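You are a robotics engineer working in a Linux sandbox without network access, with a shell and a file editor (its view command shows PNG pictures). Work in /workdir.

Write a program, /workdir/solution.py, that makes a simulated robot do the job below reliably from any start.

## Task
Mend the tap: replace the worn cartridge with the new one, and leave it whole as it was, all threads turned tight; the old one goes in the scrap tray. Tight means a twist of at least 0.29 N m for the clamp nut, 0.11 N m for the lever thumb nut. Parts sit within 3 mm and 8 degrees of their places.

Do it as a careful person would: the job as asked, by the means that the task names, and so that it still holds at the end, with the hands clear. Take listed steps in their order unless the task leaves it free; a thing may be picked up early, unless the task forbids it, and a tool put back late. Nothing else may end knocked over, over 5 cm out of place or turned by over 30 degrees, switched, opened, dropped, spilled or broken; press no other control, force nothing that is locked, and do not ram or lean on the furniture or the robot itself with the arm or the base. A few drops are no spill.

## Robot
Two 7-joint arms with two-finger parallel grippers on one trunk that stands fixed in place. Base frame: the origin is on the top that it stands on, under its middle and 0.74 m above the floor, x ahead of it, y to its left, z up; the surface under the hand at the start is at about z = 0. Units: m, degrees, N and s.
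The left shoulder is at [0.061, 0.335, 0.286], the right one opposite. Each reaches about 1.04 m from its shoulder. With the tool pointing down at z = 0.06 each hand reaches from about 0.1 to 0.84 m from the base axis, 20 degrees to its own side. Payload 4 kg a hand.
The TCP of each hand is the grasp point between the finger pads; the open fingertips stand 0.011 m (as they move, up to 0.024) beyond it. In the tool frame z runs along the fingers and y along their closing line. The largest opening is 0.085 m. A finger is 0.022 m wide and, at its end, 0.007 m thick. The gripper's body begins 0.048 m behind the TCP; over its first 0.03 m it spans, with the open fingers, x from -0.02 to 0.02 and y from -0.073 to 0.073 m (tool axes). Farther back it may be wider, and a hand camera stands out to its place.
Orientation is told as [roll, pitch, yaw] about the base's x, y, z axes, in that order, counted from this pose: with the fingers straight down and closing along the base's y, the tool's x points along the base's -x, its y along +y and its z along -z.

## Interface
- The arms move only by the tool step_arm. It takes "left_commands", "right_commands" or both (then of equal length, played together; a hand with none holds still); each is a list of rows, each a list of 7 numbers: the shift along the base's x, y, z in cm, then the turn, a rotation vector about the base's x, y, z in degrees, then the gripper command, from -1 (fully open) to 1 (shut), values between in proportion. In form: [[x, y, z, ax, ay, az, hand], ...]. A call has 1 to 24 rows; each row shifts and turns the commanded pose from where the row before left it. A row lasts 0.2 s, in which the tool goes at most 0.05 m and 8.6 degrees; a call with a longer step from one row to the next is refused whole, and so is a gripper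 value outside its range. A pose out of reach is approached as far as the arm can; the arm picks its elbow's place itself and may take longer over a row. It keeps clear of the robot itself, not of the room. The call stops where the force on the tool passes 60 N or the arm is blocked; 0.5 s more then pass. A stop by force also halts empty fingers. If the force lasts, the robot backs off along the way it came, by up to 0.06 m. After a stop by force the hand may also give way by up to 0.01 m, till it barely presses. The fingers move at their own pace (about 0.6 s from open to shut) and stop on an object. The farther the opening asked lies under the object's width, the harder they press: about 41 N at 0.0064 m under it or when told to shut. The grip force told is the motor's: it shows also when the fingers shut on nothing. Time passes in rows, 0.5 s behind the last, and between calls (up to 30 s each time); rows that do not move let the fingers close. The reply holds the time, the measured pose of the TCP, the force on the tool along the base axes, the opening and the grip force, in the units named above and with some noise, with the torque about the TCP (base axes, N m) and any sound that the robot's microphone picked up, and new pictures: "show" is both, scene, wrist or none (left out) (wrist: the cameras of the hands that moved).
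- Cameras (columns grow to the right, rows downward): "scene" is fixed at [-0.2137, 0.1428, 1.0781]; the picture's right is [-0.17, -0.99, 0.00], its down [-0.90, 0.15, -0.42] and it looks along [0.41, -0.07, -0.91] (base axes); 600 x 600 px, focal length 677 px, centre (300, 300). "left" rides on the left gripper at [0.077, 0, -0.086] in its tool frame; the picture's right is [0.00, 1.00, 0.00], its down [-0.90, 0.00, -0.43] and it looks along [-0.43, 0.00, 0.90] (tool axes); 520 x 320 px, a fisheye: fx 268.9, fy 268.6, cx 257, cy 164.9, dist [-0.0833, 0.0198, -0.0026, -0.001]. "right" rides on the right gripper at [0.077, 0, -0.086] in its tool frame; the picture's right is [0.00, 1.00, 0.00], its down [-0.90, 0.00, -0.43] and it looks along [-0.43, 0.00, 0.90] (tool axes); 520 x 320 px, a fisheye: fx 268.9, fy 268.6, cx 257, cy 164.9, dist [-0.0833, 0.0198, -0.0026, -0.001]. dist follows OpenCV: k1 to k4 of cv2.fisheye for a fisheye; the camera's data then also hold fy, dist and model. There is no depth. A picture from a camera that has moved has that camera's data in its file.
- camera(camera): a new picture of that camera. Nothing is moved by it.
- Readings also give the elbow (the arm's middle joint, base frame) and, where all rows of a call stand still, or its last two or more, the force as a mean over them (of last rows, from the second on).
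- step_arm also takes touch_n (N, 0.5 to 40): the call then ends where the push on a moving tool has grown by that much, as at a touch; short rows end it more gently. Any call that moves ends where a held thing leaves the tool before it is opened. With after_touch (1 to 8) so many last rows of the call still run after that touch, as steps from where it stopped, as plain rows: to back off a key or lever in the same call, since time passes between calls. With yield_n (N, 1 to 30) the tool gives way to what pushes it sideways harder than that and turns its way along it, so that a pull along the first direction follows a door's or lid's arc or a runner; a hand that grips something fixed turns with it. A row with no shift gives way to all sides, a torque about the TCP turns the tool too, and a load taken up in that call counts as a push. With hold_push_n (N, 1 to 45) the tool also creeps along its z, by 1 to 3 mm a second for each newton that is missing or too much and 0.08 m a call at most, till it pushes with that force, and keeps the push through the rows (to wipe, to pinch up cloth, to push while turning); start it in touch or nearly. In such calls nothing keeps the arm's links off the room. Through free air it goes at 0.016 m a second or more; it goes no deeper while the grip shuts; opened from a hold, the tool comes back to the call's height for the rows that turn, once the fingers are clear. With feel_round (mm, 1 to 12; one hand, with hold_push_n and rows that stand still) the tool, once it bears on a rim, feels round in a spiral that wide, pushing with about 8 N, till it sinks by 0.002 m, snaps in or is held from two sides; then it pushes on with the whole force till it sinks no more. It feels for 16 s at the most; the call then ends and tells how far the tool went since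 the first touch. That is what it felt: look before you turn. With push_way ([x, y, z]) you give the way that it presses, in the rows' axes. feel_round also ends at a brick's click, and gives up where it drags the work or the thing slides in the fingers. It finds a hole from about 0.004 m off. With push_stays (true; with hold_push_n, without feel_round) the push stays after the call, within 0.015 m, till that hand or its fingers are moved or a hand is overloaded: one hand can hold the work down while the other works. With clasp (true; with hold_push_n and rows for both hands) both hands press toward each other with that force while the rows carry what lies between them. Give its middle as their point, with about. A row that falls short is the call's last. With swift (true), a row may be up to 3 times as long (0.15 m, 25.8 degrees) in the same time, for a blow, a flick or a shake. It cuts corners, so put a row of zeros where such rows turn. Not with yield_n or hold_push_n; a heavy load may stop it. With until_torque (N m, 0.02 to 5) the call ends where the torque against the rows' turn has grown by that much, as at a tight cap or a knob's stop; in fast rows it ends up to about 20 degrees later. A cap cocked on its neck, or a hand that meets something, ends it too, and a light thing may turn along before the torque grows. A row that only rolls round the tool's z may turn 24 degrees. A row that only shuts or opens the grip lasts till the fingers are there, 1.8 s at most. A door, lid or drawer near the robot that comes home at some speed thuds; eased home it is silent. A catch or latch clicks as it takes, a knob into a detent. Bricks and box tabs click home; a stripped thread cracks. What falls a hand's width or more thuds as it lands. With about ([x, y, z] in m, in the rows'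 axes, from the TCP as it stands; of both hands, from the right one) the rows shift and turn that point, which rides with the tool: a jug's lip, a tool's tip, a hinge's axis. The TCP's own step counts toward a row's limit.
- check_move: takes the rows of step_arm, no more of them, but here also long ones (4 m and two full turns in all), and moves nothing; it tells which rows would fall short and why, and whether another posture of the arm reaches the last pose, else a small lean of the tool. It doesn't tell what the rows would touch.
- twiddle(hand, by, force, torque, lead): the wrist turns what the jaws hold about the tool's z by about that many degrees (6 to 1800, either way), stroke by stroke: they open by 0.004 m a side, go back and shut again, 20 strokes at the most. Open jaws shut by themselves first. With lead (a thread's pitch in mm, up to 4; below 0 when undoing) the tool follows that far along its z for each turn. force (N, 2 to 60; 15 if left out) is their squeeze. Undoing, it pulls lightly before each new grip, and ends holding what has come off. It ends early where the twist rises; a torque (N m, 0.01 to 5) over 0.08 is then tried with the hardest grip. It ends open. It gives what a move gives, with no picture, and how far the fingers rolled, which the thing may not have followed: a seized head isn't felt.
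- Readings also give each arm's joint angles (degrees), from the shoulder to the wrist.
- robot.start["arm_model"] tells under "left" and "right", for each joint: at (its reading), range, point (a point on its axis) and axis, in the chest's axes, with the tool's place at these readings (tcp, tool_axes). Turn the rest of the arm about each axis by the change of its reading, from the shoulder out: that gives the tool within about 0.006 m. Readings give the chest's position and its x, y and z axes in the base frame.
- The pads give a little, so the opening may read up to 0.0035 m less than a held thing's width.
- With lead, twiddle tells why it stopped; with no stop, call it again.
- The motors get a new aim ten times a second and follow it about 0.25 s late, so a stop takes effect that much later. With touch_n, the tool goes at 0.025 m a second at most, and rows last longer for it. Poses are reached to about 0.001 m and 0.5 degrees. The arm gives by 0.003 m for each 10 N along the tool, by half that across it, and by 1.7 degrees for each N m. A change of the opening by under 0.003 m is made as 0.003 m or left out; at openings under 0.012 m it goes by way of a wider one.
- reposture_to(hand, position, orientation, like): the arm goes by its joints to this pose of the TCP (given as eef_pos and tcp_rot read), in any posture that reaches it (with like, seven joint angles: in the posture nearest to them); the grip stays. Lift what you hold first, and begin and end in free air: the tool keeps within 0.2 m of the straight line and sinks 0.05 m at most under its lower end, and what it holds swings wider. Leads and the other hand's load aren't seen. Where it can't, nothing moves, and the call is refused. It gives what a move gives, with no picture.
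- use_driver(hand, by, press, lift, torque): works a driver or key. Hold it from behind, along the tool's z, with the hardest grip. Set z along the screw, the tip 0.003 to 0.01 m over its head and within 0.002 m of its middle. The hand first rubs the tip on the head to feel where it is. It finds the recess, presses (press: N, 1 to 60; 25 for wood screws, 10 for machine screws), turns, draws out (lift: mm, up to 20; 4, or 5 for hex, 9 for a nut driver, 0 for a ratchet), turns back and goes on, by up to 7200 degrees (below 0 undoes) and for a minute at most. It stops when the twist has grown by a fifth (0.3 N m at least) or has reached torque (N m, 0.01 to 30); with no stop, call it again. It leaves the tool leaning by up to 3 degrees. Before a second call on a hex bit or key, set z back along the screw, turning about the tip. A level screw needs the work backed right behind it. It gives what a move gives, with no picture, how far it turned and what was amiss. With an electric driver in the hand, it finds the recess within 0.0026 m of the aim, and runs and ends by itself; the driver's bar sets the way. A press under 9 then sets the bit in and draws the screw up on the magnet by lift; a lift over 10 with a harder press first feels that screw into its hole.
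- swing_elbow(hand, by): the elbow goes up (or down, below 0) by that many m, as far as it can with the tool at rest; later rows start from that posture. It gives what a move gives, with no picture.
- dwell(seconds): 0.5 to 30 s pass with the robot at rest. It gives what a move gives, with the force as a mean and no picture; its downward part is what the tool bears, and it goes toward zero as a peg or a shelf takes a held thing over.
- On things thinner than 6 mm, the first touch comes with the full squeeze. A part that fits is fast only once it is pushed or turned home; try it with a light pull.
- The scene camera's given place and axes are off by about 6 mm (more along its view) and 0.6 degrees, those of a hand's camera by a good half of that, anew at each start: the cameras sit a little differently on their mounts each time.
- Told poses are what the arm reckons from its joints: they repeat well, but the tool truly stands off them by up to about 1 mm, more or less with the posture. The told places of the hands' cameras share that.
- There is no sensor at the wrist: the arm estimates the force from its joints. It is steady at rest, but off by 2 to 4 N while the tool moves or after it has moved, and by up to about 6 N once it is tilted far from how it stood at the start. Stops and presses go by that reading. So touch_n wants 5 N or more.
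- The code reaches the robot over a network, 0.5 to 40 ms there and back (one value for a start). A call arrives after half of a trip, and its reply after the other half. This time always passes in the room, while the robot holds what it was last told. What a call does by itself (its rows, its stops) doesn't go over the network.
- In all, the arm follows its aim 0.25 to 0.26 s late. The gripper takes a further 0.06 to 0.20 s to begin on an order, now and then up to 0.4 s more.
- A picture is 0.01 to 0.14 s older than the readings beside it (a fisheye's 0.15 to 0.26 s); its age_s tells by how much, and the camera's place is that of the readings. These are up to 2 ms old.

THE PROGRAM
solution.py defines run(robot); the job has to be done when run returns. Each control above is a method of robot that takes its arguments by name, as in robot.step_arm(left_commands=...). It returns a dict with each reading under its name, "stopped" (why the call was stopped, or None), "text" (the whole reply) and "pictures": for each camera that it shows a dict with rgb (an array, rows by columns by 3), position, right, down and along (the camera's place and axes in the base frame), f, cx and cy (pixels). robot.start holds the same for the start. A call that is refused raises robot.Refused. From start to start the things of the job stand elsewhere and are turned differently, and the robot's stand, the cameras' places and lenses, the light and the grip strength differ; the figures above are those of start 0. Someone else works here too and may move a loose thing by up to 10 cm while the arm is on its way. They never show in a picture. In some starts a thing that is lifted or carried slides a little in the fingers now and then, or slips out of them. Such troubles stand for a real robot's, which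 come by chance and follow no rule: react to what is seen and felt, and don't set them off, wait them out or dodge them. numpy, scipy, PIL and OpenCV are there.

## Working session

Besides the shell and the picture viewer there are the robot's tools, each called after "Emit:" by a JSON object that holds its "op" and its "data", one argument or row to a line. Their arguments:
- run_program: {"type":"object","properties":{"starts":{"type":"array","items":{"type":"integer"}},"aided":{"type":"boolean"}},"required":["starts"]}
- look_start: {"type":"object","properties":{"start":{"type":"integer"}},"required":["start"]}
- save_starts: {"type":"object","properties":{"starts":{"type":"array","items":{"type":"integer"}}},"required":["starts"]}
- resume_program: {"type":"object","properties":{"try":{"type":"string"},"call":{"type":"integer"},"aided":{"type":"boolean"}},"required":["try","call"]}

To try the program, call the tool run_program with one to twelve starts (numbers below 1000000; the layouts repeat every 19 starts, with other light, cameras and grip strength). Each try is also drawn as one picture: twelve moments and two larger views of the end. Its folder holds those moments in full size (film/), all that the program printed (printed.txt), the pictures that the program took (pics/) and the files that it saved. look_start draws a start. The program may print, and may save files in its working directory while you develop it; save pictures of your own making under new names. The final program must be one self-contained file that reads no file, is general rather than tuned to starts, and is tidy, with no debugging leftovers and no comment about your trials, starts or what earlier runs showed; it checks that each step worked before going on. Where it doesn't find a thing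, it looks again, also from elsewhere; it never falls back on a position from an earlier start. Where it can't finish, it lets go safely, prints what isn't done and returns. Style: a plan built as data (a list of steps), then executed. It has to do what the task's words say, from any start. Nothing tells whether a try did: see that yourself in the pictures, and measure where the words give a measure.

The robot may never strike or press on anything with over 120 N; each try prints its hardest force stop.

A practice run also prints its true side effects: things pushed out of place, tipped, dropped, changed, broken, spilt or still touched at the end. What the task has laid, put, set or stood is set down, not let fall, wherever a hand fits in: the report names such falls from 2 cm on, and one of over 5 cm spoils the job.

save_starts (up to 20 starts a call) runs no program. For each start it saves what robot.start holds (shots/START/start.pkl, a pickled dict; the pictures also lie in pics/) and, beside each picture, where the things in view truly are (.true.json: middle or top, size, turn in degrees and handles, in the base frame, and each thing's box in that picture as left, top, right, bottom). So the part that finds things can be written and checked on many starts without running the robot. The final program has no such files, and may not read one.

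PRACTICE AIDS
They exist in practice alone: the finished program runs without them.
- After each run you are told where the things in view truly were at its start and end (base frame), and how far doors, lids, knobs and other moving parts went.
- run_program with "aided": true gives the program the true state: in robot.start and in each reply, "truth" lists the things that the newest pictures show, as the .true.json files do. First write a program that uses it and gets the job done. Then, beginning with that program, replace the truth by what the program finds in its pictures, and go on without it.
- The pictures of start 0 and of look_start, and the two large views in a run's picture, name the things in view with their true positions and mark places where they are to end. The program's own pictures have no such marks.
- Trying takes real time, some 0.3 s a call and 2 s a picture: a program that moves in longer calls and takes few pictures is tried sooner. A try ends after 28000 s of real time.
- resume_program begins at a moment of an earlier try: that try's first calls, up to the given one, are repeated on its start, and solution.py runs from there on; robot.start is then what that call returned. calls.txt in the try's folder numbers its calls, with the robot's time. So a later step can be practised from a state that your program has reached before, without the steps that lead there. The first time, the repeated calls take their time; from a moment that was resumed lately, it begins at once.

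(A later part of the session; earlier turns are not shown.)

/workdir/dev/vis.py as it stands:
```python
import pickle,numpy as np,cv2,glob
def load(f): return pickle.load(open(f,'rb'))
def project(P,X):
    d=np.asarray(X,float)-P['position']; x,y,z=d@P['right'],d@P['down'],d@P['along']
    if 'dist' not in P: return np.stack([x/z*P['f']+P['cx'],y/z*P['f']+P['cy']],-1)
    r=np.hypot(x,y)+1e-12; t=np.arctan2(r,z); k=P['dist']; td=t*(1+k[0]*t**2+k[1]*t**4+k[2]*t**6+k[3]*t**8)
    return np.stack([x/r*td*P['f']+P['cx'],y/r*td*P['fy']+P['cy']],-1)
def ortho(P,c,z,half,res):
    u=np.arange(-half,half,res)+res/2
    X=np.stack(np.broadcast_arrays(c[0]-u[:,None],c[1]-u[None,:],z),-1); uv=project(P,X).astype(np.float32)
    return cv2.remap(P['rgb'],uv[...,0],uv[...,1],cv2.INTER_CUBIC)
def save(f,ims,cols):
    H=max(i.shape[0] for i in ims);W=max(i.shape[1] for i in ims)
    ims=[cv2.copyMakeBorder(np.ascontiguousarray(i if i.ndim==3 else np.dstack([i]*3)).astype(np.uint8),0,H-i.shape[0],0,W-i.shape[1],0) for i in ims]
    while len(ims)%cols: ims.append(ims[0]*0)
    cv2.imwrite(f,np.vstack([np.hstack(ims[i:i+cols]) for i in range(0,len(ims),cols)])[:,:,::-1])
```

```bash
cd /workdir && cp dev/main.py solution.py && python dev/sum.py 'runs/039_*'
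```

```text
== 039_start124 The tap is mended and the worn cartridge is in the scrap tray. | t 1249 calls 726 elbow -0
   off cap : park DROP24 Lup.79/0 Xup.76/0
   put worn cartridge : DROP229 Lup.50/78e32 Xside.48/78 park Lside.63/90 Xside.64/90e6 tumb Lup.53/0 Xup.48/0
   fit lever : Lup.78/0 DROP528 Lup.73/0 Xup.82/0 park Lup.74/0 Lup.79/0 Xup.78/0
== 039_start125 The tap is mended and the worn cartridge is in the scrap tray. | t 1236 calls 767 elbow -0
   put worn cartridge : DROP219 Lside.61/90e6 Xside.61/90e6 Lside.57/90 Xside.63/90e6 Lside.58/90 Xside.63/90e6 park Lside.65/90e6 Xside.67/90e6 tumb Lup.50/0 Xup.51/0 DROP369 Lup.54/0 Xup.53/0
   fit clamp nut : Lup.89/0 DROP454 Lup.87/0 Xup.91/0
== 039_start126 The tap is mended and the worn cartridge is in the scrap tray. | t 1051 calls 623 elbow -0
   off stop ring : DROP145 park
   off clamp nut : DROP236 Lup.86/0 Xup.91/0
   put worn cartridge : DROP258 Lup.54/0 Xup.45/0
== 039_start127 The tap is mended and the worn cartridge is in the scrap tray. | t 1538 calls 907 elbow -0
   off thumb nut : DROP107 Lup.85/180 Xinv.89/180
   off lever : DROP125 Linv.52/180 Xinv.75/180
   put worn cartridge : DROP231 Lside.52/72e9 Xup.53/72e29 Lside.50/72e6 Xside.57/72 park Lside.65/90 Xside.64/90 tumb [arm was stopped (out of reach)] park Lup.51/0 Xup.50/0
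   fit dome : Lup.80/0 DROP513 Lside.57/5e350 Lup.64/5 Xup.72/5 park Lup.80/0
   fit lever : Lup.76/180 Xinv.80/180 tumb topp Lside.74/90e29 Xside.76/90e28 topp Lup.77/0 Xup.85/0
   fit thumb nut : Lup.82/180 Xinv.89/180 tumb Lup.83/0 Xup.91/0
== 039_start128 The tap is mended and the worn cartridge is in the scrap tray. | t 1852 calls 925 elbow -0
   put worn cartridge : DROP232 Lside.56/90e11 Lside.45/90e10 Lside.52/90e8 [fingers did not close on part] Lside.56/90e11 park Lside.60/90 Xside.64/90e6 tumb Lup.50/0 [fingers did not close on part] [worn cartridge is not to be seen] [fingers did not close on part] [worn cartridge is not to be seen] [fingers did not close on part] [worn cartridge is not to be seen] [fingers did not close on part] [worn cartridge is not to be seen] [fingers
   fit stop ring : Lup.61/0 DROP613 park Lup.77/0 Xup.80/0 Lup.56/0 Xup.77/0 [stop ring does not go down to its ] park Lup.77/0 Xup.81/0
== 039_start129 Stopped: the worn cartridge is not to be seen. | Not done: put the worn cartridge in the s
   off lever : DROP121 Linv.77/180 Xinv.85/180
   put worn cartridge : DROP229
== 039_start130 Stopped: the clamp nut does not go down to its place. | Not done: fit the clamp nut; fit t
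   off clamp nut : [part slipped in fingers] Lup.50/180 Xinv.87/180
   put worn cartridge : DROP229 Lside.50/72e8 Xup.54/72e29 Lside.52/72e8 Xup.49/72e29 Lside.55/72e7 Lside.48/72e10 Xup.48/72e30 Lside.53/72e8 Xup.49/72e30 Lside.53/72e7 Xside.52/72e7 park Lside.65/90 Xside.67/90 tumb Lup.55/0 Xup.49/0
   fit clamp nut : Lup.52/180 Xup.86/180 Lup.62/180 Xup.86/180 Lup.54/180 Xup.87/180 park Lup.86/180 [clamp nut does not go down to its ] Lup.84/180 Xup.89/180 [clamp nut does not go down to its ] park Lup.83/180 Xup.89/180 [clamp nut does not go down to its ] park Lup.83/180 Xup.88/180 [clamp nut does not go down to its ] park Lup.83/180 Xup.90/180 [clamp nut does not go down to its ] park Lup.84/180e12 Xup.89/180e11 [clamp nut does n
== 039_start131 Stopped: the tray is out of reach. | Not done: put the worn cartridge in the scrap tray; f
   off stop ring : park DROP148 Lup.78/? Xup.82/?
   put worn cartridge : DROP225 park Lup.48/0e119 Lside.51/0e117 Xup.50/0e118 [part slipped in fingers] Lside.63/0e198 Xside.63/0e197 tumb [arm was stopped (out of reach)] park Lup.55/0e455 Xup.50/0e456 [tray is out of reach] park Lup.59/0e496 Xup.53/0e497 [tray is out of reach] park Lup.61/0e495 Xup.58/0e496 [tray is out of reach] park Lup.59/0e494 Xup.51/0e495 [tray is out of reach] park Lup.55/0e495 Xup.53/0e495 [tray is out of reach] pa
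```

```bash
cd /workdir && grep -n -A200 "## put the worn" runs/039_start131/log.txt | grep -v "check X" | cut -c1-210 | head -70; grep -c "check X" runs/039_start131/log.txt; grep "check X" runs/039_start131/log.txt | head -20
```

```text
230:## put the worn cartridge in the scrap tray
231-220 glide<travel<reach_for t407 p 326.3 228.9 249.6 r -0.1 0.0 -90.2 F 0 1 -2 T 0.09 o 43.7 g0 q7 22 q5 7 q6 87 ey -0.06 
232-221 reach_for<lift_off<scrap t407 p 326.8 229.8 219.6 r -0.1 0.0 -90.3 F -0 0 -1 T 0.04 o 43.7 g0 q7 22 q5 7 q6 82 ey -0.06 
233-222 lower<reach_for<lift_off t412 p 326.1 230.2 160.9 r -0.1 -0.1 -90.2 F -1 -1 -1 T -0.02 o 43.7 g0 q7 21 q5 8 q6 74 ey -0.05 
234-223 open<grip<lift_off t413 p 325.9 230.3 160.7 r -0.1 -0.1 -90.2 F -0 -0 0 T 0.00 o 24.1 g37 q7 21 q5 8 q6 74 ey -0.05 
235-224 lift_off<scrap t414 p 325.7 229.7 181.1 r -0.1 -0.1 -90.2 F 0 0 -5 T -0.06 o 24.1 g37 q7 21 q5 7 q6 77 ey -0.06 
236-225 rise<lift_off<scrap t416 p 325.9 230.1 250.3 r -0.1 0.0 -90.2 F 1 -1 -1 T -0.02 o 28.9 g0 q7 22 q5 7 q6 88 ey -0.06 
237-   DROP worn cartridge [326. 230. 250.] 225
238-226 rise<lift_off<scrap t417 p 325.9 230.1 250.2 r -0.1 0.0 -90.2 F 1 -1 -1 T -0.02 o 0.0 g29 q7 22 q5 7 q6 88 ey -0.06 
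239-   SETBACK the part slipped in the fingers
240-227 open<release<let_go t418 p 325.9 230.1 250.2 r -0.1 0.0 -90.2 F 1 -1 -1 T -0.02 o 38.9 g0 q7 22 q5 7 q6 88 ey -0.06 
241-229 glide<travel<sightings t421 p 325.3 229.8 249.4 r -0.2 0.0 -135.2 F 1 -0 -1 T 0.09 o 44.0 g0 q7 -20 q5 1 q6 87 ey -0.06 
242-230 rest<shoot<look t422 p 325.4 229.7 249.5 r -0.2 0.1 -135.1 F 1 -0 -1 T 0.08 o 44.0 g0 q7 -20 q5 1 q6 87 ey -0.06 
243-231 go_to_lookout<sightings<locate t429 p 420.9 -100.1 360.5 r 0.4 -0.3 94.9 F -2 1 0 T -0.08 o 85.1 g0 q7 -109 q5 -9 q6 87 ey -0.23 
244-232 rest<shoot<look t430 p 420.7 -99.9 360.4 r 0.4 -0.1 95.1 F -2 1 0 T -0.08 o 85.1 g0 q7 -108 q5 -9 q6 87 ey -0.23 
245-233 go_to_lookout<sightings<locate t439 p 220.0 80.6 380.4 r 0.1 -0.1 -130.1 F 2 -2 -0 T -0.02 o 85.1 g0 q7 -18 q5 -0 q6 91 ey -0.21 
246-234 rest<shoot<look t440 p 220.4 80.3 380.7 r 0.0 0.0 -130.2 F 2 -2 -0 T -0.03 o 85.1 g0 q7 -18 q5 -0 q6 91 ey -0.21 
247-235 go_to_lookout<sightings<locate t450 p 259.5 180.5 360.7 r -0.2 0.3 95.0 F -1 -1 -1 T 0.04 o 85.1 g0 q7 -145 q5 -15 q6 98 ey -0.09 
248-236 rest<shoot<look t451 p 259.6 180.4 360.9 r -0.2 0.3 95.2 F -1 -1 -1 T 0.03 o 85.1 g0 q7 -144 q5 -15 q6 98 ey -0.09 
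249-237 go_to_lookout<sightings<locate t458 p 300.6 150.0 419.0 r -0.1 -0.2 179.9 F -2 -0 -4 T -0.11 o 85.1 g0 q7 -60 q5 -6 q6 108 ey -0.11 
250-238 rest<shoot<look t459 p 300.4 149.8 419.2 r -0.1 -0.1 179.7 F -2 -0 -3 T -0.11 o 85.1 g0 q7 -61 q5 -6 q6 108 ey -0.11 
251-239 go_to_lookout<sightings<locate t467 p 359.0 -199.4 400.8 r 0.1 0.1 -179.7 F 0 2 -1 T 0.00 o 85.1 g0 q7 -23 q5 -0 q6 91 ey -0.33 
252-240 rest<shoot<look t469 p 359.6 -200.9 400.5 r 0.1 0.1 -179.8 F -1 2 -1 T 0.05 o 85.1 g0 q7 -22 q5 -0 q6 91 ey -0.33 
253-241 go_to_lookout<sightings<locate t477 p 520.6 -269.8 359.6 r -0.2 -0.3 -90.0 F -2 1 -0 T -0.03 o 85.1 g0 q7 88 q5 -6 q6 89 ey -0.28 
254-242 rest<shoot<look t478 p 520.2 -269.8 359.5 r -0.1 -0.3 -90.2 F -2 0 -0 T -0.06 o 85.1 g0 q7 88 q5 -6 q6 89 ey -0.29 
255-243 go_to_lookout<sightings<locate t485 p 330.0 0.2 420.0 r 0.1 -0.1 -89.9 F -1 -1 -3 T 0.02 o 85.1 g0 q7 41 q5 -2 q6 97 ey -0.24 
256-244 rest<shoot<look t486 p 330.1 0.0 420.0 r 0.0 0.0 -89.9 F -1 -1 -3 T 0.01 o 85.1 g0 q7 41 q5 -2 q6 97 ey -0.24 
257-245 glide<travel<reach_for t494 p 326.6 229.7 250.8 r -0.1 0.0 -89.9 F -2 0 -2 T -0.09 o 43.7 g0 q7 28 q5 -4 q6 88 ey -0.05 
258-246 reach_for<lift_off<rescue_from_tap t495 p 325.9 230.2 218.6 r -0.1 0.0 -89.9 F 0 -0 -1 T 0.02 o 43.7 g0 q7 28 q5 -4 q6 82 ey -0.05 
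259-247 lower<reach_for<lift_off t499 p 325.7 230.7 160.9 r -0.1 -0.1 -89.9 F -0 -2 0 T -0.15 o 43.7 g0 q7 28 q5 -5 q6 74 ey -0.04 
260-248 open<grip<lift_off t500 p 325.8 230.6 161.6 r -0.1 -0.1 -89.9 F 0 -1 0 T -0.12 o 24.1 g36 q7 28 q5 -5 q6 74 ey -0.04 
261-249 lift_off<rescue_from_tap<locate t501 p 325.7 230.6 181.9 r -0.1 0.0 -89.9 F -0 -0 -2 T -0.10 o 24.1 g37 q7 28 q5 -5 q6 77 ey -0.04 
262-250 rise<lift_off<rescue_from_tap t502 p 326.5 230.4 250.9 r -0.1 -0.1 -89.9 F -0 -1 -2 T -0.09 o 24.1 g36 q7 28 q5 -4 q6 88 ey -0.05 
263-252 glide<travel<set_down t504 p 220.9 140.4 250.7 r 0.0 0.1 -89.9 F 1 -0 -2 T -0.12 o 24.1 g36 q7 21 q5 -2 q6 72 ey -0.14 
264-253 set_down<park<rescue_from_tap t505 p 221.0 140.4 106.4 r -0.1 0.0 -89.9 F 0 0 -2 T 0.07 o 24.1 g37 q7 22 q5 -3 q6 50 ey -0.08 
265-254 lower<set_down<park t510 p 221.6 141.1 66.8 r -0.1 -0.1 -89.9 F -0 -1 1 T -0.03 o 24.1 g37 q7 22 q5 -3 q6 44 ey -0.07 ["stopped in row 23 (right hand): the force on the tool changed by as much as was as
266-255 lower<set_down<park t512 p 221.6 141.2 66.8 r -0.1 -0.1 -89.9 F -1 -1 1 T -0.05 o 24.1 g36 q7 22 q5 -3 q6 44 ey -0.07 ["stopped in row 4 (right hand): the force on the tool changed by as much as was ask
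267-256 open<release<set_down t513 p 221.6 141.1 66.7 r -0.1 -0.1 -89.9 F -1 -1 1 T -0.04 o 39.6 g0 q7 22 q5 -3 q6 44 ey -0.07 
268-257 rise<park<rescue_from_tap t515 p 221.3 140.7 248.6 r -0.1 -0.1 -89.9 F 0 -0 -1 T 0.04 o 39.6 g0 q7 20 q5 -1 q6 72 ey -0.14 
269-259 glide<travel<pick t517 p 220.9 140.9 248.6 r 0.1 0.1 -108.9 F -1 -1 -3 T 0.07 o 44.8 g0 q7 4 q5 -4 q6 72 ey -0.14 
270-260 pick<fetch<scrap t519 p 220.6 140.3 148.9 r 0.1 0.1 -108.7 F 0 -1 -1 T 0.07 o 44.8 g0 q7 4 q5 -5 q6 56 ey -0.10 
271-261 lower<pick<fetch t521 p 220.7 140.7 118.6 r 0.1 0.0 -108.7 F -2 1 2 T 0.11 o 44.8 g0 q7 4 q5 -5 q6 52 ey -0.09 
272-262 rest<shoot<look t522 p 220.8 140.8 118.9 r 0.1 0.1 -108.7 F -2 1 2 T 0.10 o 44.8 g0 q7 4 q5 -5 q6 52 ey -0.09 
273-   NOTE worn cartridge 0.56 up [221.  140.3   0. ] 90.0 err [-104.   -89.7  -95. ] 0.0 tilt 0  @pick 262
274-263 pick<fetch<scrap t523 p 220.8 140.7 118.9 r 0.1 0.1 -108.7 F -2 1 2 T 0.11 o 44.8 g0 q7 4 q5 -5 q6 52 ey -0.09 
275-264 lower<pick<fetch t525 p 220.8 139.8 92.0 r 0.1 0.0 -108.7 F -0 -2 -1 T 0.06 o 44.8 g0 q7 5 q5 -6 q6 48 ey -0.07 
276-265 rest<shoot<look t526 p 220.9 139.9 92.5 r 0.1 0.1 -108.7 F -0 -2 -1 T 0.06 o 44.8 g0 q7 5 q5 -6 q6 48 ey -0.08 
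277-   NOTE worn cartridge 0.55 up [221. 140.   0.] 90.0 err [-104.  -90.  -95.] 0.0 tilt 0  @pick 265
278-266 pick<fetch<scrap t526 p 220.8 139.9 92.4 r 0.1 0.1 -108.7 F -0 -2 -1 T 0.06 o 44.8 g0 q7 5 q5 -6 q6 48 ey -0.07 
279-267 lower<pick<fetch t528 p 221.0 140.4 65.7 r 0.1 0.0 -108.7 F -0 -0 -0 T -0.01 o 44.8 g0 q7 6 q5 -6 q6 44 ey -0.06 
280-268 rest<shoot<look t530 p 221.0 140.6 65.7 r 0.1 0.1 -108.7 F -0 -0 -0 T -0.01 o 44.8 g0 q7 6 q5 -6 q6 44 ey -0.06 
281-   NOTE worn cartridge 0.55 up [221.3 140.2   0. ] 90.0 err [-103.7  -89.8  -95. ] 0.0 tilt 0  @pick 268
282-269 pick<fetch<scrap t530 p 221.2 139.6 66.8 r -0.3 -0.3 -109.2 F -2 -0 -1 T 0.15 o 44.8 g0 q7 6 q5 -7 q6 45 ey -0.06 
283-270 open<grip<pick t532 p 221.3 139.6 66.8 r -0.3 -0.3 -109.2 F -2 -0 -1 T 0.16 o 24.1 g37 q7 6 q5 -7 q6 45 ey -0.06 
284-272 rise<travel<set_down t535 p 221.8 140.0 249.2 r -0.3 -0.3 -109.2 F 2 0 -2 T 0.08 o 24.1 g36 q7 4 q5 -4 q6 72 ey -0.14 
285-273 glide<travel<set_down t537 p 229.6 159.5 250.6 r -0.3 -0.3 -90.3 F -0 -1 -0 T 0.06 o 24.1 g37 q7 21 q5 -2 q6 74 ey -0.12 
286-274 set_down<park<fetch t538 p 230.5 159.6 106.8 r -0.2 -0.3 -90.3 F -0 0 -3 T -0.04 o 24.1 g37 q7 22 q5 -3 q6 53 ey -0.07 
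287-275 lower<set_down<park t543 p 229.7 159.0 66.7 r -0.3 -0.3 -90.3 F 0 0 1 T 0.08 o 24.1 g37 q7 21 q5 -3 q6 47 ey -0.06 ["stopped in row 22 (right hand): the force on the tool changed by as much as was asked
288-276 lower<set_down<park t544 p 229.7 159.1 66.7 r -0.2 -0.3 -90.3 F -0 0 0 T 0.06 o 24.1 g37 q7 21 q5 -3 q6 47 ey -0.06 ["stopped in row 4 (right hand): the force on the tool changed by as much as was asked
289-277 open<release<set_down t545 p 229.6 159.1 66.6 r -0.2 -0.3 -90.3 F -0 0 -0 T 0.07 o 39.6 g0 q7 21 q5 -3 q6 47 ey -0.06 
290-278 rise<park<fetch t548 p 229.5 159.9 248.8 r -0.2 -0.3 -90.3 F -1 -3 0 T -0.09 o 39.6 g0 q7 20 q5 -1 q6 74 ey -0.12 
291-280 glide<travel<sightings t550 p 230.9 159.3 249.9 r -0.3 -0.4 -109.6 F 1 -1 -3 T -0.03 o 44.8 g0 q7 3 q5 -4 q6 75 ey -0.12 
292-281 rest<shoot<look t551 p 230.8 159.3 249.9 r -0.3 -0.4 -109.6 F 1 -1 -3 T -0.01 o 44.8 g0 q7 3 q5 -4 q6 75 ey -0.12 
293-   NOTE worn cartridge 0.48 up [229.2 158.7   0. ] 0.0 err [-95.8 -71.3 -95. ] -90.0 tilt 0  @locate 281
294-283 glide<travel<hover t556 p 207.4 99.3 250.1 r 0.1 0.0 -109.1 F 1 0 -1 T 0.06 o 44.8 g0 q7 3 q5 -3 q6 69 ey -0.17 
295-284 hover<locate<fetch t557 p 208.5 99.1 159.0 r 0.1 -0.1 -109.1 F 0 0 1 T 0.12 o 44.8 g0 q7 3 q5 -3 q6 54 ey -0.14 
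296-285 rest<shoot<look t558 p 208.5 99.1 159.4 r 0.1 -0.1 -109.1 F 0 0 1 T 0.12 o 44.8 g0 q7 3 q5 -3 q6 54 ey -0.14 
297-286 rise<go_to_lookout<sightings t560 p 207.5 99.7 250.5 r 0.1 0.1 -109.1 F -1 -1 1 T 0.07 o 44.8 g0 q7 3 q5 -3 q6 69 ey -0.17 
298-287 go_to_lookout<sightings<locate t564 p 420.1 -100.3 359.8 r -0.2 0.0 95.2 F -3 -0 -1 T 0.16 o 84.7 g0 q7 -104 q5 -13 q6 87 ey -0.21 
299-288 rest<shoot<look t565 p 419.9 -100.2 359.6 r -0.2 0.1 95.4 F -3 -0 -1 T 0.16 o 84.7 g0 q7 -104 q5 -13 q6 87 ey -0.21 
509
355 check X [227. 159.  69. -75. -24.   0.]
356 check X [ 273.  -91.   69. -105.  -24.    0.]
357 check X [267. -91.  69. -75. -24.   0.]
358 check X [215. 148.  69. -60. -24.   0.]
390 check X [ 183.   10.   70. -170.    0.    0.]
391 check X [ 183.   10.   70. -140.    0.    0.]
392 check X [ 183.   10.   70. -110.    0.    0.]
393 check X [183.  10.  70. -80.   0.   0.]
394 check X [183.  10.  70. -50.   0.   0.]
395 check X [183.  10.  70. -20.   0.   0.]
396 check X [ 185.   11.   71. -170.   -4.    0.]
397 check X [ 185.   11.   71. -140.   -4.    0.]
398 check X [ 184.   12.   71. -110.   -4.    0.]
399 check X [183.  12.  71. -80.  -4.   0.]
400 check X [182.  12.  71. -50.  -4.   0.]
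401 check X [182.  11.  71. -20.  -4.   0.]
402 check X [ 187.   11.   72. -170.   -8.    0.]
403 check X [ 186.   12.   72. -140.   -8.    0.]
404 check X [ 184.   13.   72. -110.   -8.    0.]
405 check X [183.  14.  72. -80.  -8.   0.]
```

```bash
cd /workdir && awk '$1>=325 && $1<=392 || /NOTE|SETBACK/' runs/039_start131/log.txt | awk '/^325/{f=1} f' | cut -c1-260 | head -75
```

```text
325 pick<fetch<scrap t620 p 162.6 119.4 65.1 r -0.2 0.1 -134.0 F -1 -0 1 T 0.05 o 44.0 g0 q7 -28 q5 -3 q6 40 ey -0.08 
326 lower<pick<fetch t621 p 161.8 119.5 49.6 r -0.1 0.0 -134.1 F 1 1 2 T 0.14 o 44.0 g0 q7 -28 q5 -3 q6 37 ey -0.07 
327 rest<shoot<look t622 p 161.9 119.6 50.1 r -0.2 0.1 -134.1 F 1 1 2 T 0.13 o 44.0 g0 q7 -28 q5 -3 q6 37 ey -0.07 
   NOTE worn cartridge 0.66 side [161.9 119.3   0. ] 216.0 err [-163.1 -110.7  -95. ] -54.0 tilt 0  @pick 327
328 pick<fetch<scrap t623 p 161.8 119.6 50.0 r 0.3 -0.1 -134.0 F 0 0 2 T 0.06 o 44.0 g0 q7 -29 q5 -3 q6 38 ey -0.06 
329 lower<pick<fetch t625 p 161.5 119.0 34.7 r 0.3 -0.1 -134.1 F -1 0 0 T -0.02 o 44.0 g0 q7 -28 q5 -3 q6 36 ey -0.06 
330 rest<shoot<look t626 p 161.6 119.0 34.6 r 0.3 -0.1 -134.1 F -1 0 0 T -0.01 o 44.0 g0 q7 -28 q5 -3 q6 36 ey -0.06 
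   NOTE worn cartridge 0.67 side [161.9 119.7   0. ] 216.0 err [-163.1 -110.3  -95. ] -54.0 tilt 0  @pick 330
331 pick<fetch<scrap t627 p 162.6 119.5 34.5 r 0.0 0.0 -133.7 F -0 -1 1 T 0.05 o 44.0 g0 q7 -28 q5 -3 q6 35 ey -0.06 
332 open<grip<pick t628 p 162.2 119.6 34.5 r 0.0 0.0 -133.7 F -0 -0 -0 T 0.03 o 23.7 g37 q7 -28 q5 -3 q6 35 ey -0.06 
334 rise<travel<set_down t631 p 162.3 119.7 250.4 r 0.0 -0.1 -133.7 F 2 -2 -2 T -0.12 o 23.7 g37 q7 -30 q5 -1 q6 69 ey -0.17 
335 glide<travel<set_down t635 p 410.1 -281.3 249.6 r 0.1 -0.1 105.1 F -2 1 -4 T 0.03 o 23.7 g36 q7 -72 q5 -9 q6 64 ey -0.28 
336 set_down<tumble<turn_over t637 p 411.3 -279.5 74.7 r -0.1 0.0 105.3 F -1 1 -1 T 0.09 o 23.7 g37 q7 -53 q5 -29 q6 34 ey -0.22 
337 lower<set_down<tumble t643 p 410.5 -279.6 34.5 r 0.0 0.0 105.3 F -2 -0 -1 T 0.04 o 23.7 g37 q7 -49 q5 -34 q6 27 ey -0.22 ["stopped in row 24 (right hand): the force on the tool changed by as much as was asked; the commanded pose now lies on the row's line,
338 lower<set_down<tumble t644 p 410.7 -279.6 34.5 r 0.0 0.0 105.3 F -2 -1 -1 T 0.00 o 23.7 g36 q7 -49 q5 -34 q6 27 ey -0.22 ["stopped in row 3 (right hand): the force on the tool changed by as much as was asked; the commanded pose now lies on the row's line, 
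339 open<release<set_down t646 p 409.8 -280.0 34.5 r -0.1 0.0 105.3 F -0 -1 -1 T -0.10 o 39.2 g0 q7 -48 q5 -34 q6 27 ey -0.22 
340 regrip<tumble<turn_over t646 p 409.6 -279.9 39.3 r -0.1 0.0 105.3 F -1 -1 -4 T 0.18 o 39.2 g0 q7 -49 q5 -34 q6 27 ey -0.22 
341 glide<regrip<tumble t647 p 409.9 -276.6 37.4 r 0.2 16.5 105.1 F -1 1 -1 T 0.15 o 39.2 g0 q7 -69 q5 -26 q6 25 ey -0.11 
342 glide<regrip<tumble t649 p 408.9 -273.1 36.0 r -0.1 33.4 105.0 F -2 -1 -1 T 0.43 o 39.2 g0 q7 -84 q5 -22 q6 30 ey 0.00 
343 glide<regrip<tumble t650 p 407.8 -269.1 33.9 r 0.2 50.2 105.3 F -1 0 -2 T 0.43 o 39.2 g0 q7 -96 q5 -19 q6 40 ey 0.07 
344 lower<regrip<tumble t651 p 407.1 -269.3 28.7 r 0.2 50.1 105.3 F 1 1 -1 T 0.18 o 39.2 g0 q7 -96 q5 -20 q6 40 ey 0.07 
345 open<grip<regrip t652 p 407.1 -269.3 28.8 r 0.3 50.1 105.3 F 1 1 -1 T 0.18 o 24.4 g37 q7 -96 q5 -20 q6 40 ey 0.07 
347 rise<travel<set_down t656 p 407.4 -268.8 250.0 r 0.3 50.1 105.3 F -1 -2 -2 T 0.36 o 24.1 g37 q7 -88 q5 -1 q6 61 ey 0.00 
348 glide<travel<set_down t657 p 379.9 -233.6 249.2 r 0.1 32.1 135.5 F -1 -1 -3 T 0.32 o 24.1 g37 q7 -74 q5 7 q6 46 ey -0.16 
349 glide<travel<set_down t658 p 353.5 -197.0 249.4 r -0.1 14.1 165.6 F 2 -1 -0 T 0.10 o 24.1 g37 q7 -43 q5 5 q6 50 ey -0.29 
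350 glide<travel<set_down t660 p 325.9 -161.3 249.0 r -0.1 -4.0 -164.4 F 0 0 -1 T -0.02 o 24.1 g37 q7 -28 q5 12 q6 67 ey -0.36 
351 glide<travel<set_down t662 p 300.0 -125.5 249.5 r 0.0 -21.9 -134.9 F 2 -0 1 T 0.05 o 24.1 g37 q7 -28 q5 26 q6 92 ey -0.34 
352 glide<travel<set_down t663 p 297.9 -121.7 249.4 r -0.1 -23.5 -132.0 F 0 -2 -1 T -0.16 o 24.1 g37 q7 -41 q5 35 q6 102 ey -0.34 ['right hand out of reach, approached as far as the arm can: row 1 (row 1: joint 1 at its end (1 is at the shoulder); short by 0.0
353 glide<travel<set_down t663 p 298.0 -121.8 249.5 r -0.1 -23.5 -132.0 F 0 -2 -1 T -0.17 o 24.1 g37 q7 -41 q5 35 q6 102 ey -0.34 ['right hand out of reach, approached as far as the arm can: row 1 (row 1: joint 1 at its end (1 is at the shoulder); short by 0.0
354 glide<travel<set_down t664 p 298.0 -121.8 249.5 r -0.1 -23.5 -132.0 F 0 -2 -1 T -0.17 o 24.1 g37 q7 -41 q5 35 q6 102 ey -0.34 ['right hand out of reach, approached as far as the arm can: row 1 (row 1: joint 1 at its end (1 is at the shoulder); short by 0.0
   SETBACK the arm was stopped (out of reach)
355 check X [227. 159.  69. -75. -24.   0.]
356 check X [ 273.  -91.   69. -105.  -24.    0.]
357 check X [267. -91.  69. -75. -24.   0.]
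358 check X [215. 148.  69. -60. -24.   0.]
360 raise_elbow<glide<travel t667 p 297.9 -121.8 249.6 r -0.1 -23.5 -132.0 F 0 -2 -0 T -0.03 o 24.1 g37 q7 -40 q5 34 q6 101 ey -0.34 ['right hand out of reach, approached as far as the arm can: row 1']
361 glide<travel<set_down t668 p 373.5 -241.3 249.9 r -0.1 -23.6 -105.0 F -0 1 0 T 0.24 o 24.1 g37 q7 -10 q5 49 q6 111 ey -0.44 
362 set_down<park<let_go t669 p 372.5 -240.6 108.1 r 0.0 -23.6 -105.0 F -1 -1 -0 T 0.11 o 24.1 g37 q7 -15 q5 60 q6 92 ey -0.42 
363 lower<set_down<park t674 p 372.4 -240.8 68.7 r -0.1 -23.5 -105.0 F -0 -0 1 T 0.01 o 24.1 g37 q7 -18 q5 64 q6 89 ey -0.41 ["stopped in row 23 (right hand): the force on the tool changed by as much as was asked; the commanded pose now lies on the row's line,
364 lower<set_down<park t675 p 372.5 -240.7 68.7 r 0.0 -23.5 -105.0 F 0 -0 2 T 0.08 o 24.1 g37 q7 -18 q5 64 q6 89 ey -0.41 ["stopped in row 3 (right hand): the force on the tool changed by as much as was asked; the commanded pose now lies on the row's line, as
365 open<release<set_down t676 p 372.5 -240.7 68.6 r 0.0 -23.5 -105.0 F 0 -0 1 T 0.07 o 39.6 g0 q7 -18 q5 64 q6 89 ey -0.41 
366 rise<park<let_go t678 p 372.6 -240.4 250.6 r 0.0 -23.3 -105.0 F 0 1 0 T 0.06 o 39.6 g0 q7 -2 q5 45 q6 103 ey -0.42 
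368 raise_elbow<glide<travel t680 p 372.6 -240.4 250.1 r -0.1 -23.5 -105.0 F -1 -1 0 T 0.04 o 39.6 g0 q7 25 q5 29 q6 84 ey -0.33 ['right hand out of reach, approached as far as the arm can: row 1']
369 glide<travel<sightings t682 p 371.2 -244.9 250.1 r 0.0 -11.6 -135.3 F -0 -0 -2 T 0.07 o 43.7 g0 q7 8 q5 20 q6 77 ey -0.38 
370 glide<travel<sightings t684 p 370.3 -250.9 250.1 r 0.0 0.0 -165.5 F -1 -0 -0 T -0.12 o 43.7 g0 q7 -4 q5 6 q6 62 ey -0.35 
371 rest<shoot<look t685 p 369.9 -249.9 250.2 r 0.0 0.1 -165.5 F -1 0 -0 T 0.05 o 43.7 g0 q7 -4 q5 6 q6 62 ey -0.35 
   NOTE worn cartridge 0.55 up [ 375.9 -222.     0. ] 0.0 err [  50.9 -452.   -95. ] -90.0 tilt 0 MOVED @locate 371
373 glide<travel<hover t688 p 316.0 -242.2 249.9 r 0.1 0.2 -161.3 F 0 -2 -1 T 0.12 o 43.7 g0 q7 10 q5 -4 q6 62 ey -0.29 
374 hover<locate<fetch t690 p 316.6 -242.1 159.3 r -0.1 -0.1 -161.3 F -2 -1 2 T 0.08 o 43.7 g0 q7 -12 q5 14 q6 43 ey -0.36 
375 rest<shoot<look t691 p 316.2 -242.3 158.9 r 0.0 0.0 -161.3 F -2 -1 2 T 0.09 o 43.7 g0 q7 -12 q5 14 q6 42 ey -0.36 
   NOTE worn cartridge 0.50 up [ 376.5 -223.2    0. ] 0.0 err [  51.5 -453.2  -95. ] -90.0 tilt 0  @examine 375
377 rise<travel<pick t693 p 316.6 -242.1 250.5 r 0.0 0.2 -161.4 F 0 -1 -2 T 0.15 o 43.7 g0 q7 10 q5 -4 q6 62 ey -0.29 
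378 glide<travel<pick t694 p 376.9 -222.8 249.8 r 0.0 -0.1 -161.3 F -2 -2 -1 T 0.05 o 43.7 g0 q7 -9 q5 11 q6 63 ey -0.36 
379 pick<fetch<scrap t695 p 375.9 -222.4 149.3 r 0.0 -0.1 -161.2 F 0 0 2 T 0.04 o 43.7 g0 q7 -23 q5 24 q6 46 ey -0.38 
380 lower<pick<fetch t697 p 376.5 -222.9 118.3 r 0.0 0.0 -161.3 F 0 -1 -0 T 0.03 o 43.7 g0 q7 -28 q5 30 q6 41 ey -0.38 
381 rest<shoot<look t698 p 376.6 -223.0 118.6 r 0.0 0.0 -161.3 F 0 -1 -0 T 0.04 o 43.7 g0 q7 -28 q5 30 q6 41 ey -0.38 
   NOTE worn cartridge 0.51 up [ 378.  -222.4    0. ] 0.0 err [  53.  -452.4  -95. ] -90.0 tilt 0  @pick 381
382 pick<fetch<scrap t699 p 377.5 -222.6 119.8 r 0.0 0.0 -161.3 F -1 -1 -1 T 0.01 o 43.7 g0 q7 -28 q5 30 q6 41 ey -0.38 
383 lower<pick<fetch t701 p 377.7 -222.2 92.6 r 0.0 0.0 -161.3 F -0 0 -1 T -0.02 o 43.7 g0 q7 -34 q5 36 q6 37 ey -0.38 
384 rest<shoot<look t702 p 377.8 -222.4 92.7 r 0.0 0.0 -161.3 F -0 0 -1 T -0.03 o 43.7 g0 q7 -34 q5 36 q6 37 ey -0.38 
   NOTE worn cartridge 0.52 up [ 379.9 -222.4    0. ] 0.0 err [  54.9 -452.4  -95. ] -90.0 tilt 0  @pick 384
385 pick<fetch<scrap t703 p 380.1 -222.8 93.0 r 0.0 0.0 -161.3 F -1 0 -1 T -0.06 o 43.7 g0 q7 -34 q5 36 q6 37 ey -0.38 
386 lower<pick<fetch t705 p 379.3 -222.9 66.3 r -0.1 0.0 -161.3 F 0 1 1 T -0.02 o 43.7 g0 q7 -41 q5 44 q6 34 ey -0.38 
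387 rest<shoot<look t706 p 380.2 -222.3 65.9 r 0.0 0.0 -161.3 F -2 0 0 T -0.01 o 43.7 g0 q7 -41 q5 44 q6 34 ey -0.38 
   NOTE worn cartridge 0.55 up [ 378.7 -222.2    0. ] 0.0 err [  53.7 -452.2  -95. ] -90.0 tilt 0  @pick 387
388 pick<fetch<scrap t707 p 378.1 -222.1 67.3 r 0.0 0.0 -161.3 F -0 -1 -1 T 0.04 o 43.7 g0 q7 -41 q5 44 q6 34 ey -0.38 
389 open<grip<pick t708 p 378.1 -222.1 67.3 r 0.0 0.0 -161.3 F -0 -0 -0 T 0.02 o 24.1 g37 q7 -41 q5 44 q6 34 ey -0.38 
390 check X [ 183.   10.   70. -170.    0.    0.]
391 check X [ 183.   10.   70. -140.    0.    0.]
392 check X [ 183.   10.   70. -110.    0.    0.]
   SETBACK the tray is out of reach
   NOTE worn cartridge 0.59 up [ 507.5 -231.3    0. ] 0.0 err [ 182.5 -461.3  -95. ] -90.0 tilt 0  @locate 501
   NOTE worn cartridge 0.53 up [ 508.4 -231.8    0. ] 0.0 err [ 183.4 -461.8  -95. ] -90.0 tilt 0  @examine 505
   NOTE worn cartridge 0.58 up [ 507.6 -231.3    0. ] 0.0 err [ 182.6 -461.3  -95. ] -90.0 tilt 0  @pick 511
   NOTE worn cartridge 0.56 up [ 508.1 -231.6    0. ] 0.0 err [ 183.1 -461.6  -95. ] -90.0 tilt 0  @pick 514
```

```bash
cd /workdir && cat dev/crop2.py dev/show.py dev/sc2.py; grep -n "NOTE clamp\|SETBACK" runs/039_start130/log.txt | cut -c1-150 | head -30; ls runs/039_start129/*.pkl | xargs -n1 basename | tr '\n' ' ' | cut -c1-700
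```

```text
import sys; sys.path.insert(0,'dev')
from off import *
# crop2.py cols scale half  dir:call:x:y[:z] ...
cols,sc,half=int(sys.argv[1]),float(sys.argv[2]),int(sys.argv[3]); ims=[]
for a in sys.argv[4:]:
    d,n,*xyz=a.split(':'); d=glob.glob('runs/'+d)[0]; P=load(glob.glob(f'{d}/{int(n):03d}_*.pkl')[0]); v=View(shot(P),mount(d,'00*_survey.pkl'))
    p=np.array([*map(float,xyz),10][:3])/1000; c=v.pixels(p[None])[0]
    im=cv2.getRectSubPix(P['rgb'],(2*half,2*half),(float(c[0]),float(c[1]))); im=cv2.resize(im,None,fx=sc,fy=sc,interpolation=cv2.INTER_CUBIC).copy()
    cv2.putText(im,d[-3:]+':'+n,(3,14),0,0.5,(255,255,0),1); ims.append(im)
save('dev/a.png',ims,cols)
import sys; sys.path.insert(0,'dev')
from vis import *
import os
cols,sc=int(sys.argv[1]),float(sys.argv[2]); ims=[]
for f in sys.argv[3:]:
    P=load(f); im=cv2.resize(P['rgb'],None,fx=sc,fy=sc,interpolation=cv2.INTER_CUBIC).copy()
    cv2.putText(im,f.split('/')[1][9:]+':'+os.path.basename(f)[:-4],(3,14),0,0.5,(255,255,0),1); ims.append(im)
save('dev/a.png',ims,cols)
import sys,glob,re,collections,numpy as np
D=collections.defaultdict(list)
for d in sorted(sum((glob.glob(a) for a in sys.argv[1:]),[])):
    seen=set()
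    for l in open(d+'/log.txt'):
        m=re.match(r'   NOTE (\D+) (\d\.\d+) (\w+) \[ *(\S+) +(\S+).*err \[ *(\S+) +(\S+).*tilt (\d+).*@(\w+) (\d+)',l)
        if m and m[9] in('locate','examine'):
            e=np.hypot(float(m[6]),float(m[7])); k=(m[1],m[3],m[9],round(float(m[4])/30),round(float(m[5])/30))
            if k in seen: continue
            seen.add(k); D[(m[1],m[3],m[9],e<35)].append((float(m[2]),d[-3:]+':'+m[10],m[8]))
for k in sorted(D):
    v=sorted(D[k],reverse=not k[3])
    print(*k,len(v),' '.join(f'{s}({w},{t})' for s,w,t in v[:5]))
218:   SETBACK the part slipped in the fingers
222:   NOTE clamp nut 0.50 up [347.2 120.5   0. ] 0.0 err [-2.8 -4.5  0. ] 0.0 tilt 180 MOVED @locate 213
226:   NOTE clamp nut 0.87 inv [349.2 125.    0. ] 0.0 err [-0.8 -0.   0. ] 0.0 tilt 180  @examine 217
242:   SETBACK the part slipped in the fingers
461:   NOTE clamp nut 0.52 up [348.8 126.3   0. ] 0.0 err [-1.2  1.3  0. ] 0.0 tilt 180  @locate 446
466:   NOTE clamp nut 0.86 up [349.6 125.6   0. ] 0.0 err [-0.4  0.6  0. ] 0.0 tilt 180  @examine 451
475:   NOTE clamp nut 0.62 up [350.5 121.8   0. ] 0.0 err [ 0.5 -3.2  0. ] 0.0 tilt 180  @locate 461
479:   NOTE clamp nut 0.86 up [350.2 125.1   0. ] 0.0 err [0.2 0.1 0. ] 0.0 tilt 180  @examine 465
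488:   NOTE clamp nut 0.54 up [349.4 126.    0. ] 0.0 err [-0.6  1.   0. ] 0.0 tilt 180  @locate 475
492:   NOTE clamp nut 0.87 up [349.8 125.3   0. ] 0.0 err [-0.2  0.3  0. ] 0.0 tilt 180  @examine 479
498:   NOTE clamp nut 0.68 up [351.1 117.8   0. ] -32.0 err [ 1.1 -7.2  0. ] 0.0 tilt 180  @pick 485
502:   NOTE clamp nut 0.67 up [350.9 117.8   0. ] -32.0 err [ 0.9 -7.2  0. ] 0.0 tilt 180  @pick 488
514:   NOTE clamp nut 0.86 up [260.9  37.7   0. ] 0.0 err [0.9 1.7 0. ] 0.0 tilt 180  @locate 501
519:   NOTE clamp nut 0.71 up [259.9  36.    0. ] -39.5 err [-0.1 -0.   0. ] 0.0 tilt 180  @pick 506
523:   NOTE clamp nut 0.71 up [259.8  35.8   0. ] -39.5 err [-0.2 -0.2  0. ] 0.0 tilt 180  @pick 509
537:   SETBACK the clamp nut does not go down to its place
547:   NOTE clamp nut 0.84 up [258.7  33.    0. ] 0.0 err [-1.3 -3.   0. ] 0.0 tilt 180  @locate 533
551:   NOTE clamp nut 0.89 up [259.1  31.3   0. ] 0.0 err [-0.9 -4.7  0. ] 0.0 tilt 180  @examine 537
557:   NOTE clamp nut 0.71 up [259.5  30.6   0. ] 0.5 err [-0.5 -5.4  0. ] 0.0 tilt 180  @pick 543
561:   NOTE clamp nut 0.69 up [259.7  30.1   0. ] 0.5 err [-0.3 -5.9  0. ] 0.0 tilt 180  @pick 546
575:   SETBACK the clamp nut does not go down to its place
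586:   NOTE clamp nut 0.83 up [259.1  33.4   0. ] 0.0 err [-0.9  2.4  0. ] 0.0 tilt 180  @locate 571
590:   NOTE clamp nut 0.89 up [259.1  31.8   0. ] 0.0 err [-0.9  0.8  0. ] 0.0 tilt 180  @examine 575
596:   NOTE clamp nut 0.70 up [259.7  31.2   0. ] 0.5 err [-0.3  0.2  0. ] 0.0 tilt 180  @pick 581
600:   NOTE clamp nut 0.68 up [259.4  30.9   0. ] 0.5 err [-0.6 -0.1  0. ] 0.0 tilt 180  @pick 584
614:   SETBACK the clamp nut does not go down to its place
624:   NOTE clamp nut 0.83 up [262.1  33.    0. ] 0.0 err [-0.9  2.   0. ] 0.0 tilt 180  @locate 608
628:   NOTE clamp nut 0.88 up [262.1  31.5   0. ] 0.0 err [-0.9  0.5  0. ] 0.0 tilt 180  @examine 612
634:   NOTE clamp nut 0.70 up [262.5  30.6   0. ] 0.5 err [-0.5 -0.4  0. ] 0.0 tilt 180  @pick 618
638:   NOTE clamp nut 0.69 up [262.2  30.3   0. ] 0.5 err [-0.8 -0.7  0. ] 0.0 tilt 180  @pick 621
003_survey.pkl 005_survey.pkl 007_survey.pkl 009_survey.pkl 011_look.pkl 013_look.pkl 015_look.pkl 032_look.pkl 036_look.pkl 126_look.pkl 130_look.pkl 227_look.pkl 234_look.pkl 236_look.pkl 238_look.pkl 241_look.pkl 243_look.pkl 245_look.pkl 247_look.pkl 249_look.pkl 258_look.pkl 260_look.pkl 262_look.pkl 264_look.pkl 266_look.pkl 268_look.pkl 270_look.pkl 272_look.pkl 281_look.pkl 283_look.pkl 285_look.pkl 287_look.pkl 289_look.pkl 291_look.pkl 293_look.pkl 295_look.pkl 304_look.pkl 306_look.pkl 308_look.pkl 310_look.pkl 312_look.pkl 314_look.pkl 316_look.pkl 318_look.pkl 327_look.pkl 329_look.pkl 331_look.pkl 333_look.pkl 335_look.pkl 337_look.pkl 339_look.pkl 341_look.pkl 350_look.pkl 352
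```

```bash
cd /workdir && python dev/crop2.py 6 2.5 48 '039*130:217:349:125' '039*130:451:349:125' '039*130:465:349:125' '039*130:479:349:125' '039*130:537:259:31' '039*130:575:259:31' '039*126:245:0:0' '039*131:281:229:159:30' '039*131:285:229:159:30' '039*131:375:376:-223:30' '039*129:236:252:-39' '039*129:238:252:-39' '039*129:241:252:-39' '039*129:243:252:-39' '039*129:245:252:-39' '039*129:249:252:-39' 2>&1 | tail -3; grep "NOTE clamp.*examine" runs/039_start126/log.txt; grep -n "NOTE worn\|SETBACK" runs/039_start128/log.txt | cut -c1-130 | head -40
```

```text
   NOTE clamp nut 0.91 up [356.8  47.    0. ] 0.0 err [0.8 1.  0. ] -0.0 tilt 0  @examine 245
244:   SETBACK the part slipped in the fingers
251:   NOTE worn cartridge 0.56 side [704.7 -73.6   0. ] 36.0 err [9.7 5.4 9. ] -88.0 tilt 90 MOVED @locate 240
254:   NOTE worn cartridge 0.45 side [702.5 -72.2   0. ] 29.5 err [7.5 6.8 9. ] 85.5 tilt 90  @locate 242
265:   NOTE worn cartridge 0.52 side [701.6 -73.9   0. ] 33.5 err [6.6 5.1 9. ] 89.5 tilt 90  @locate 252
271:   SETBACK the fingers did not close on the part
273:   NOTE worn cartridge 0.56 side [704.7 -73.6   0. ] 36.0 err [9.7 5.4 9. ] -88.0 tilt 90 MOVED @locate 258
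279:   NOTE worn cartridge 0.66 up [670.5 -95.1   0. ] 34.0 err [-24.5 -16.1   9. ] -90.0 tilt 90  @pick 264
283:   NOTE worn cartridge 0.62 up [670.5 -94.9   0. ] 34.0 err [-24.5 -15.9   9. ] -90.0 tilt 90  @pick 267
287:   NOTE worn cartridge 0.62 up [671.  -94.5   0. ] 34.0 err [-24.  -15.5   9. ] -90.0 tilt 90  @pick 270
300:   NOTE worn cartridge 0.60 side [592.6 -45.5   0. ] 90.0 err [0.6 4.5 9. ] -90.0 tilt 90 MOVED @locate 284
304:   NOTE worn cartridge 0.64 side [592.6 -44.5   0. ] 90.0 err [0.6 5.5 9. ] -90.0 tilt 90  @examine 288
310:   NOTE worn cartridge 0.64 side [592.6 -43.9   0. ] 90.5 err [0.6 6.1 9. ] -89.5 tilt 90  @pick 294
314:   NOTE worn cartridge 0.65 side [592.8 -43.5   0. ] 90.0 err [0.8 6.5 9. ] -90.0 tilt 90  @pick 297
318:   NOTE worn cartridge 0.65 side [592.8 -44.5   0. ] 90.0 err [0.8 5.5 9. ] -90.0 tilt 90  @pick 300
350:   NOTE worn cartridge 0.50 up [330.9 -60.4   0. ] 0.0 err [0.9 1.6 0. ] -30.0 tilt 0  @locate 334
374:   SETBACK the fingers did not close on the part
376:   SETBACK the worn cartridge is not to be seen
398:   SETBACK the fingers did not close on the part
400:   SETBACK the worn cartridge is not to be seen
422:   SETBACK the fingers did not close on the part
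424:   SETBACK the worn cartridge is not to be seen
446:   SETBACK the fingers did not close on the part
448:   SETBACK the worn cartridge is not to be seen
470:   SETBACK the fingers did not close on the part
472:   SETBACK the worn cartridge is not to be seen
483:   NOTE worn cartridge 0.45 up [332.9 -58.9   0. ] 0.0 err [2.9 3.1 0. ] -30.0 tilt 0 MOVED @locate 462
487:   NOTE worn cartridge 0.45 up [330.7 -60.8   0. ] 0.0 err [0.7 1.2 0. ] -30.0 tilt 0  @examine 466
493:   NOTE worn cartridge 0.53 up [330.7 -60.8   0. ] 0.0 err [0.7 1.2 0. ] -30.0 tilt 0  @pick 472
497:   NOTE worn cartridge 0.51 up [330.5 -60.8   0. ] 0.0 err [0.5 1.2 0. ] -30.0 tilt 0  @pick 475
501:   NOTE worn cartridge 0.52 up [330.5 -61.    0. ] 0.0 err [0.5 1.  0. ] -30.0 tilt 0  @pick 478
646:   SETBACK the part slipped in the fingers
736:   SETBACK the stop ring does not go down to its place
```

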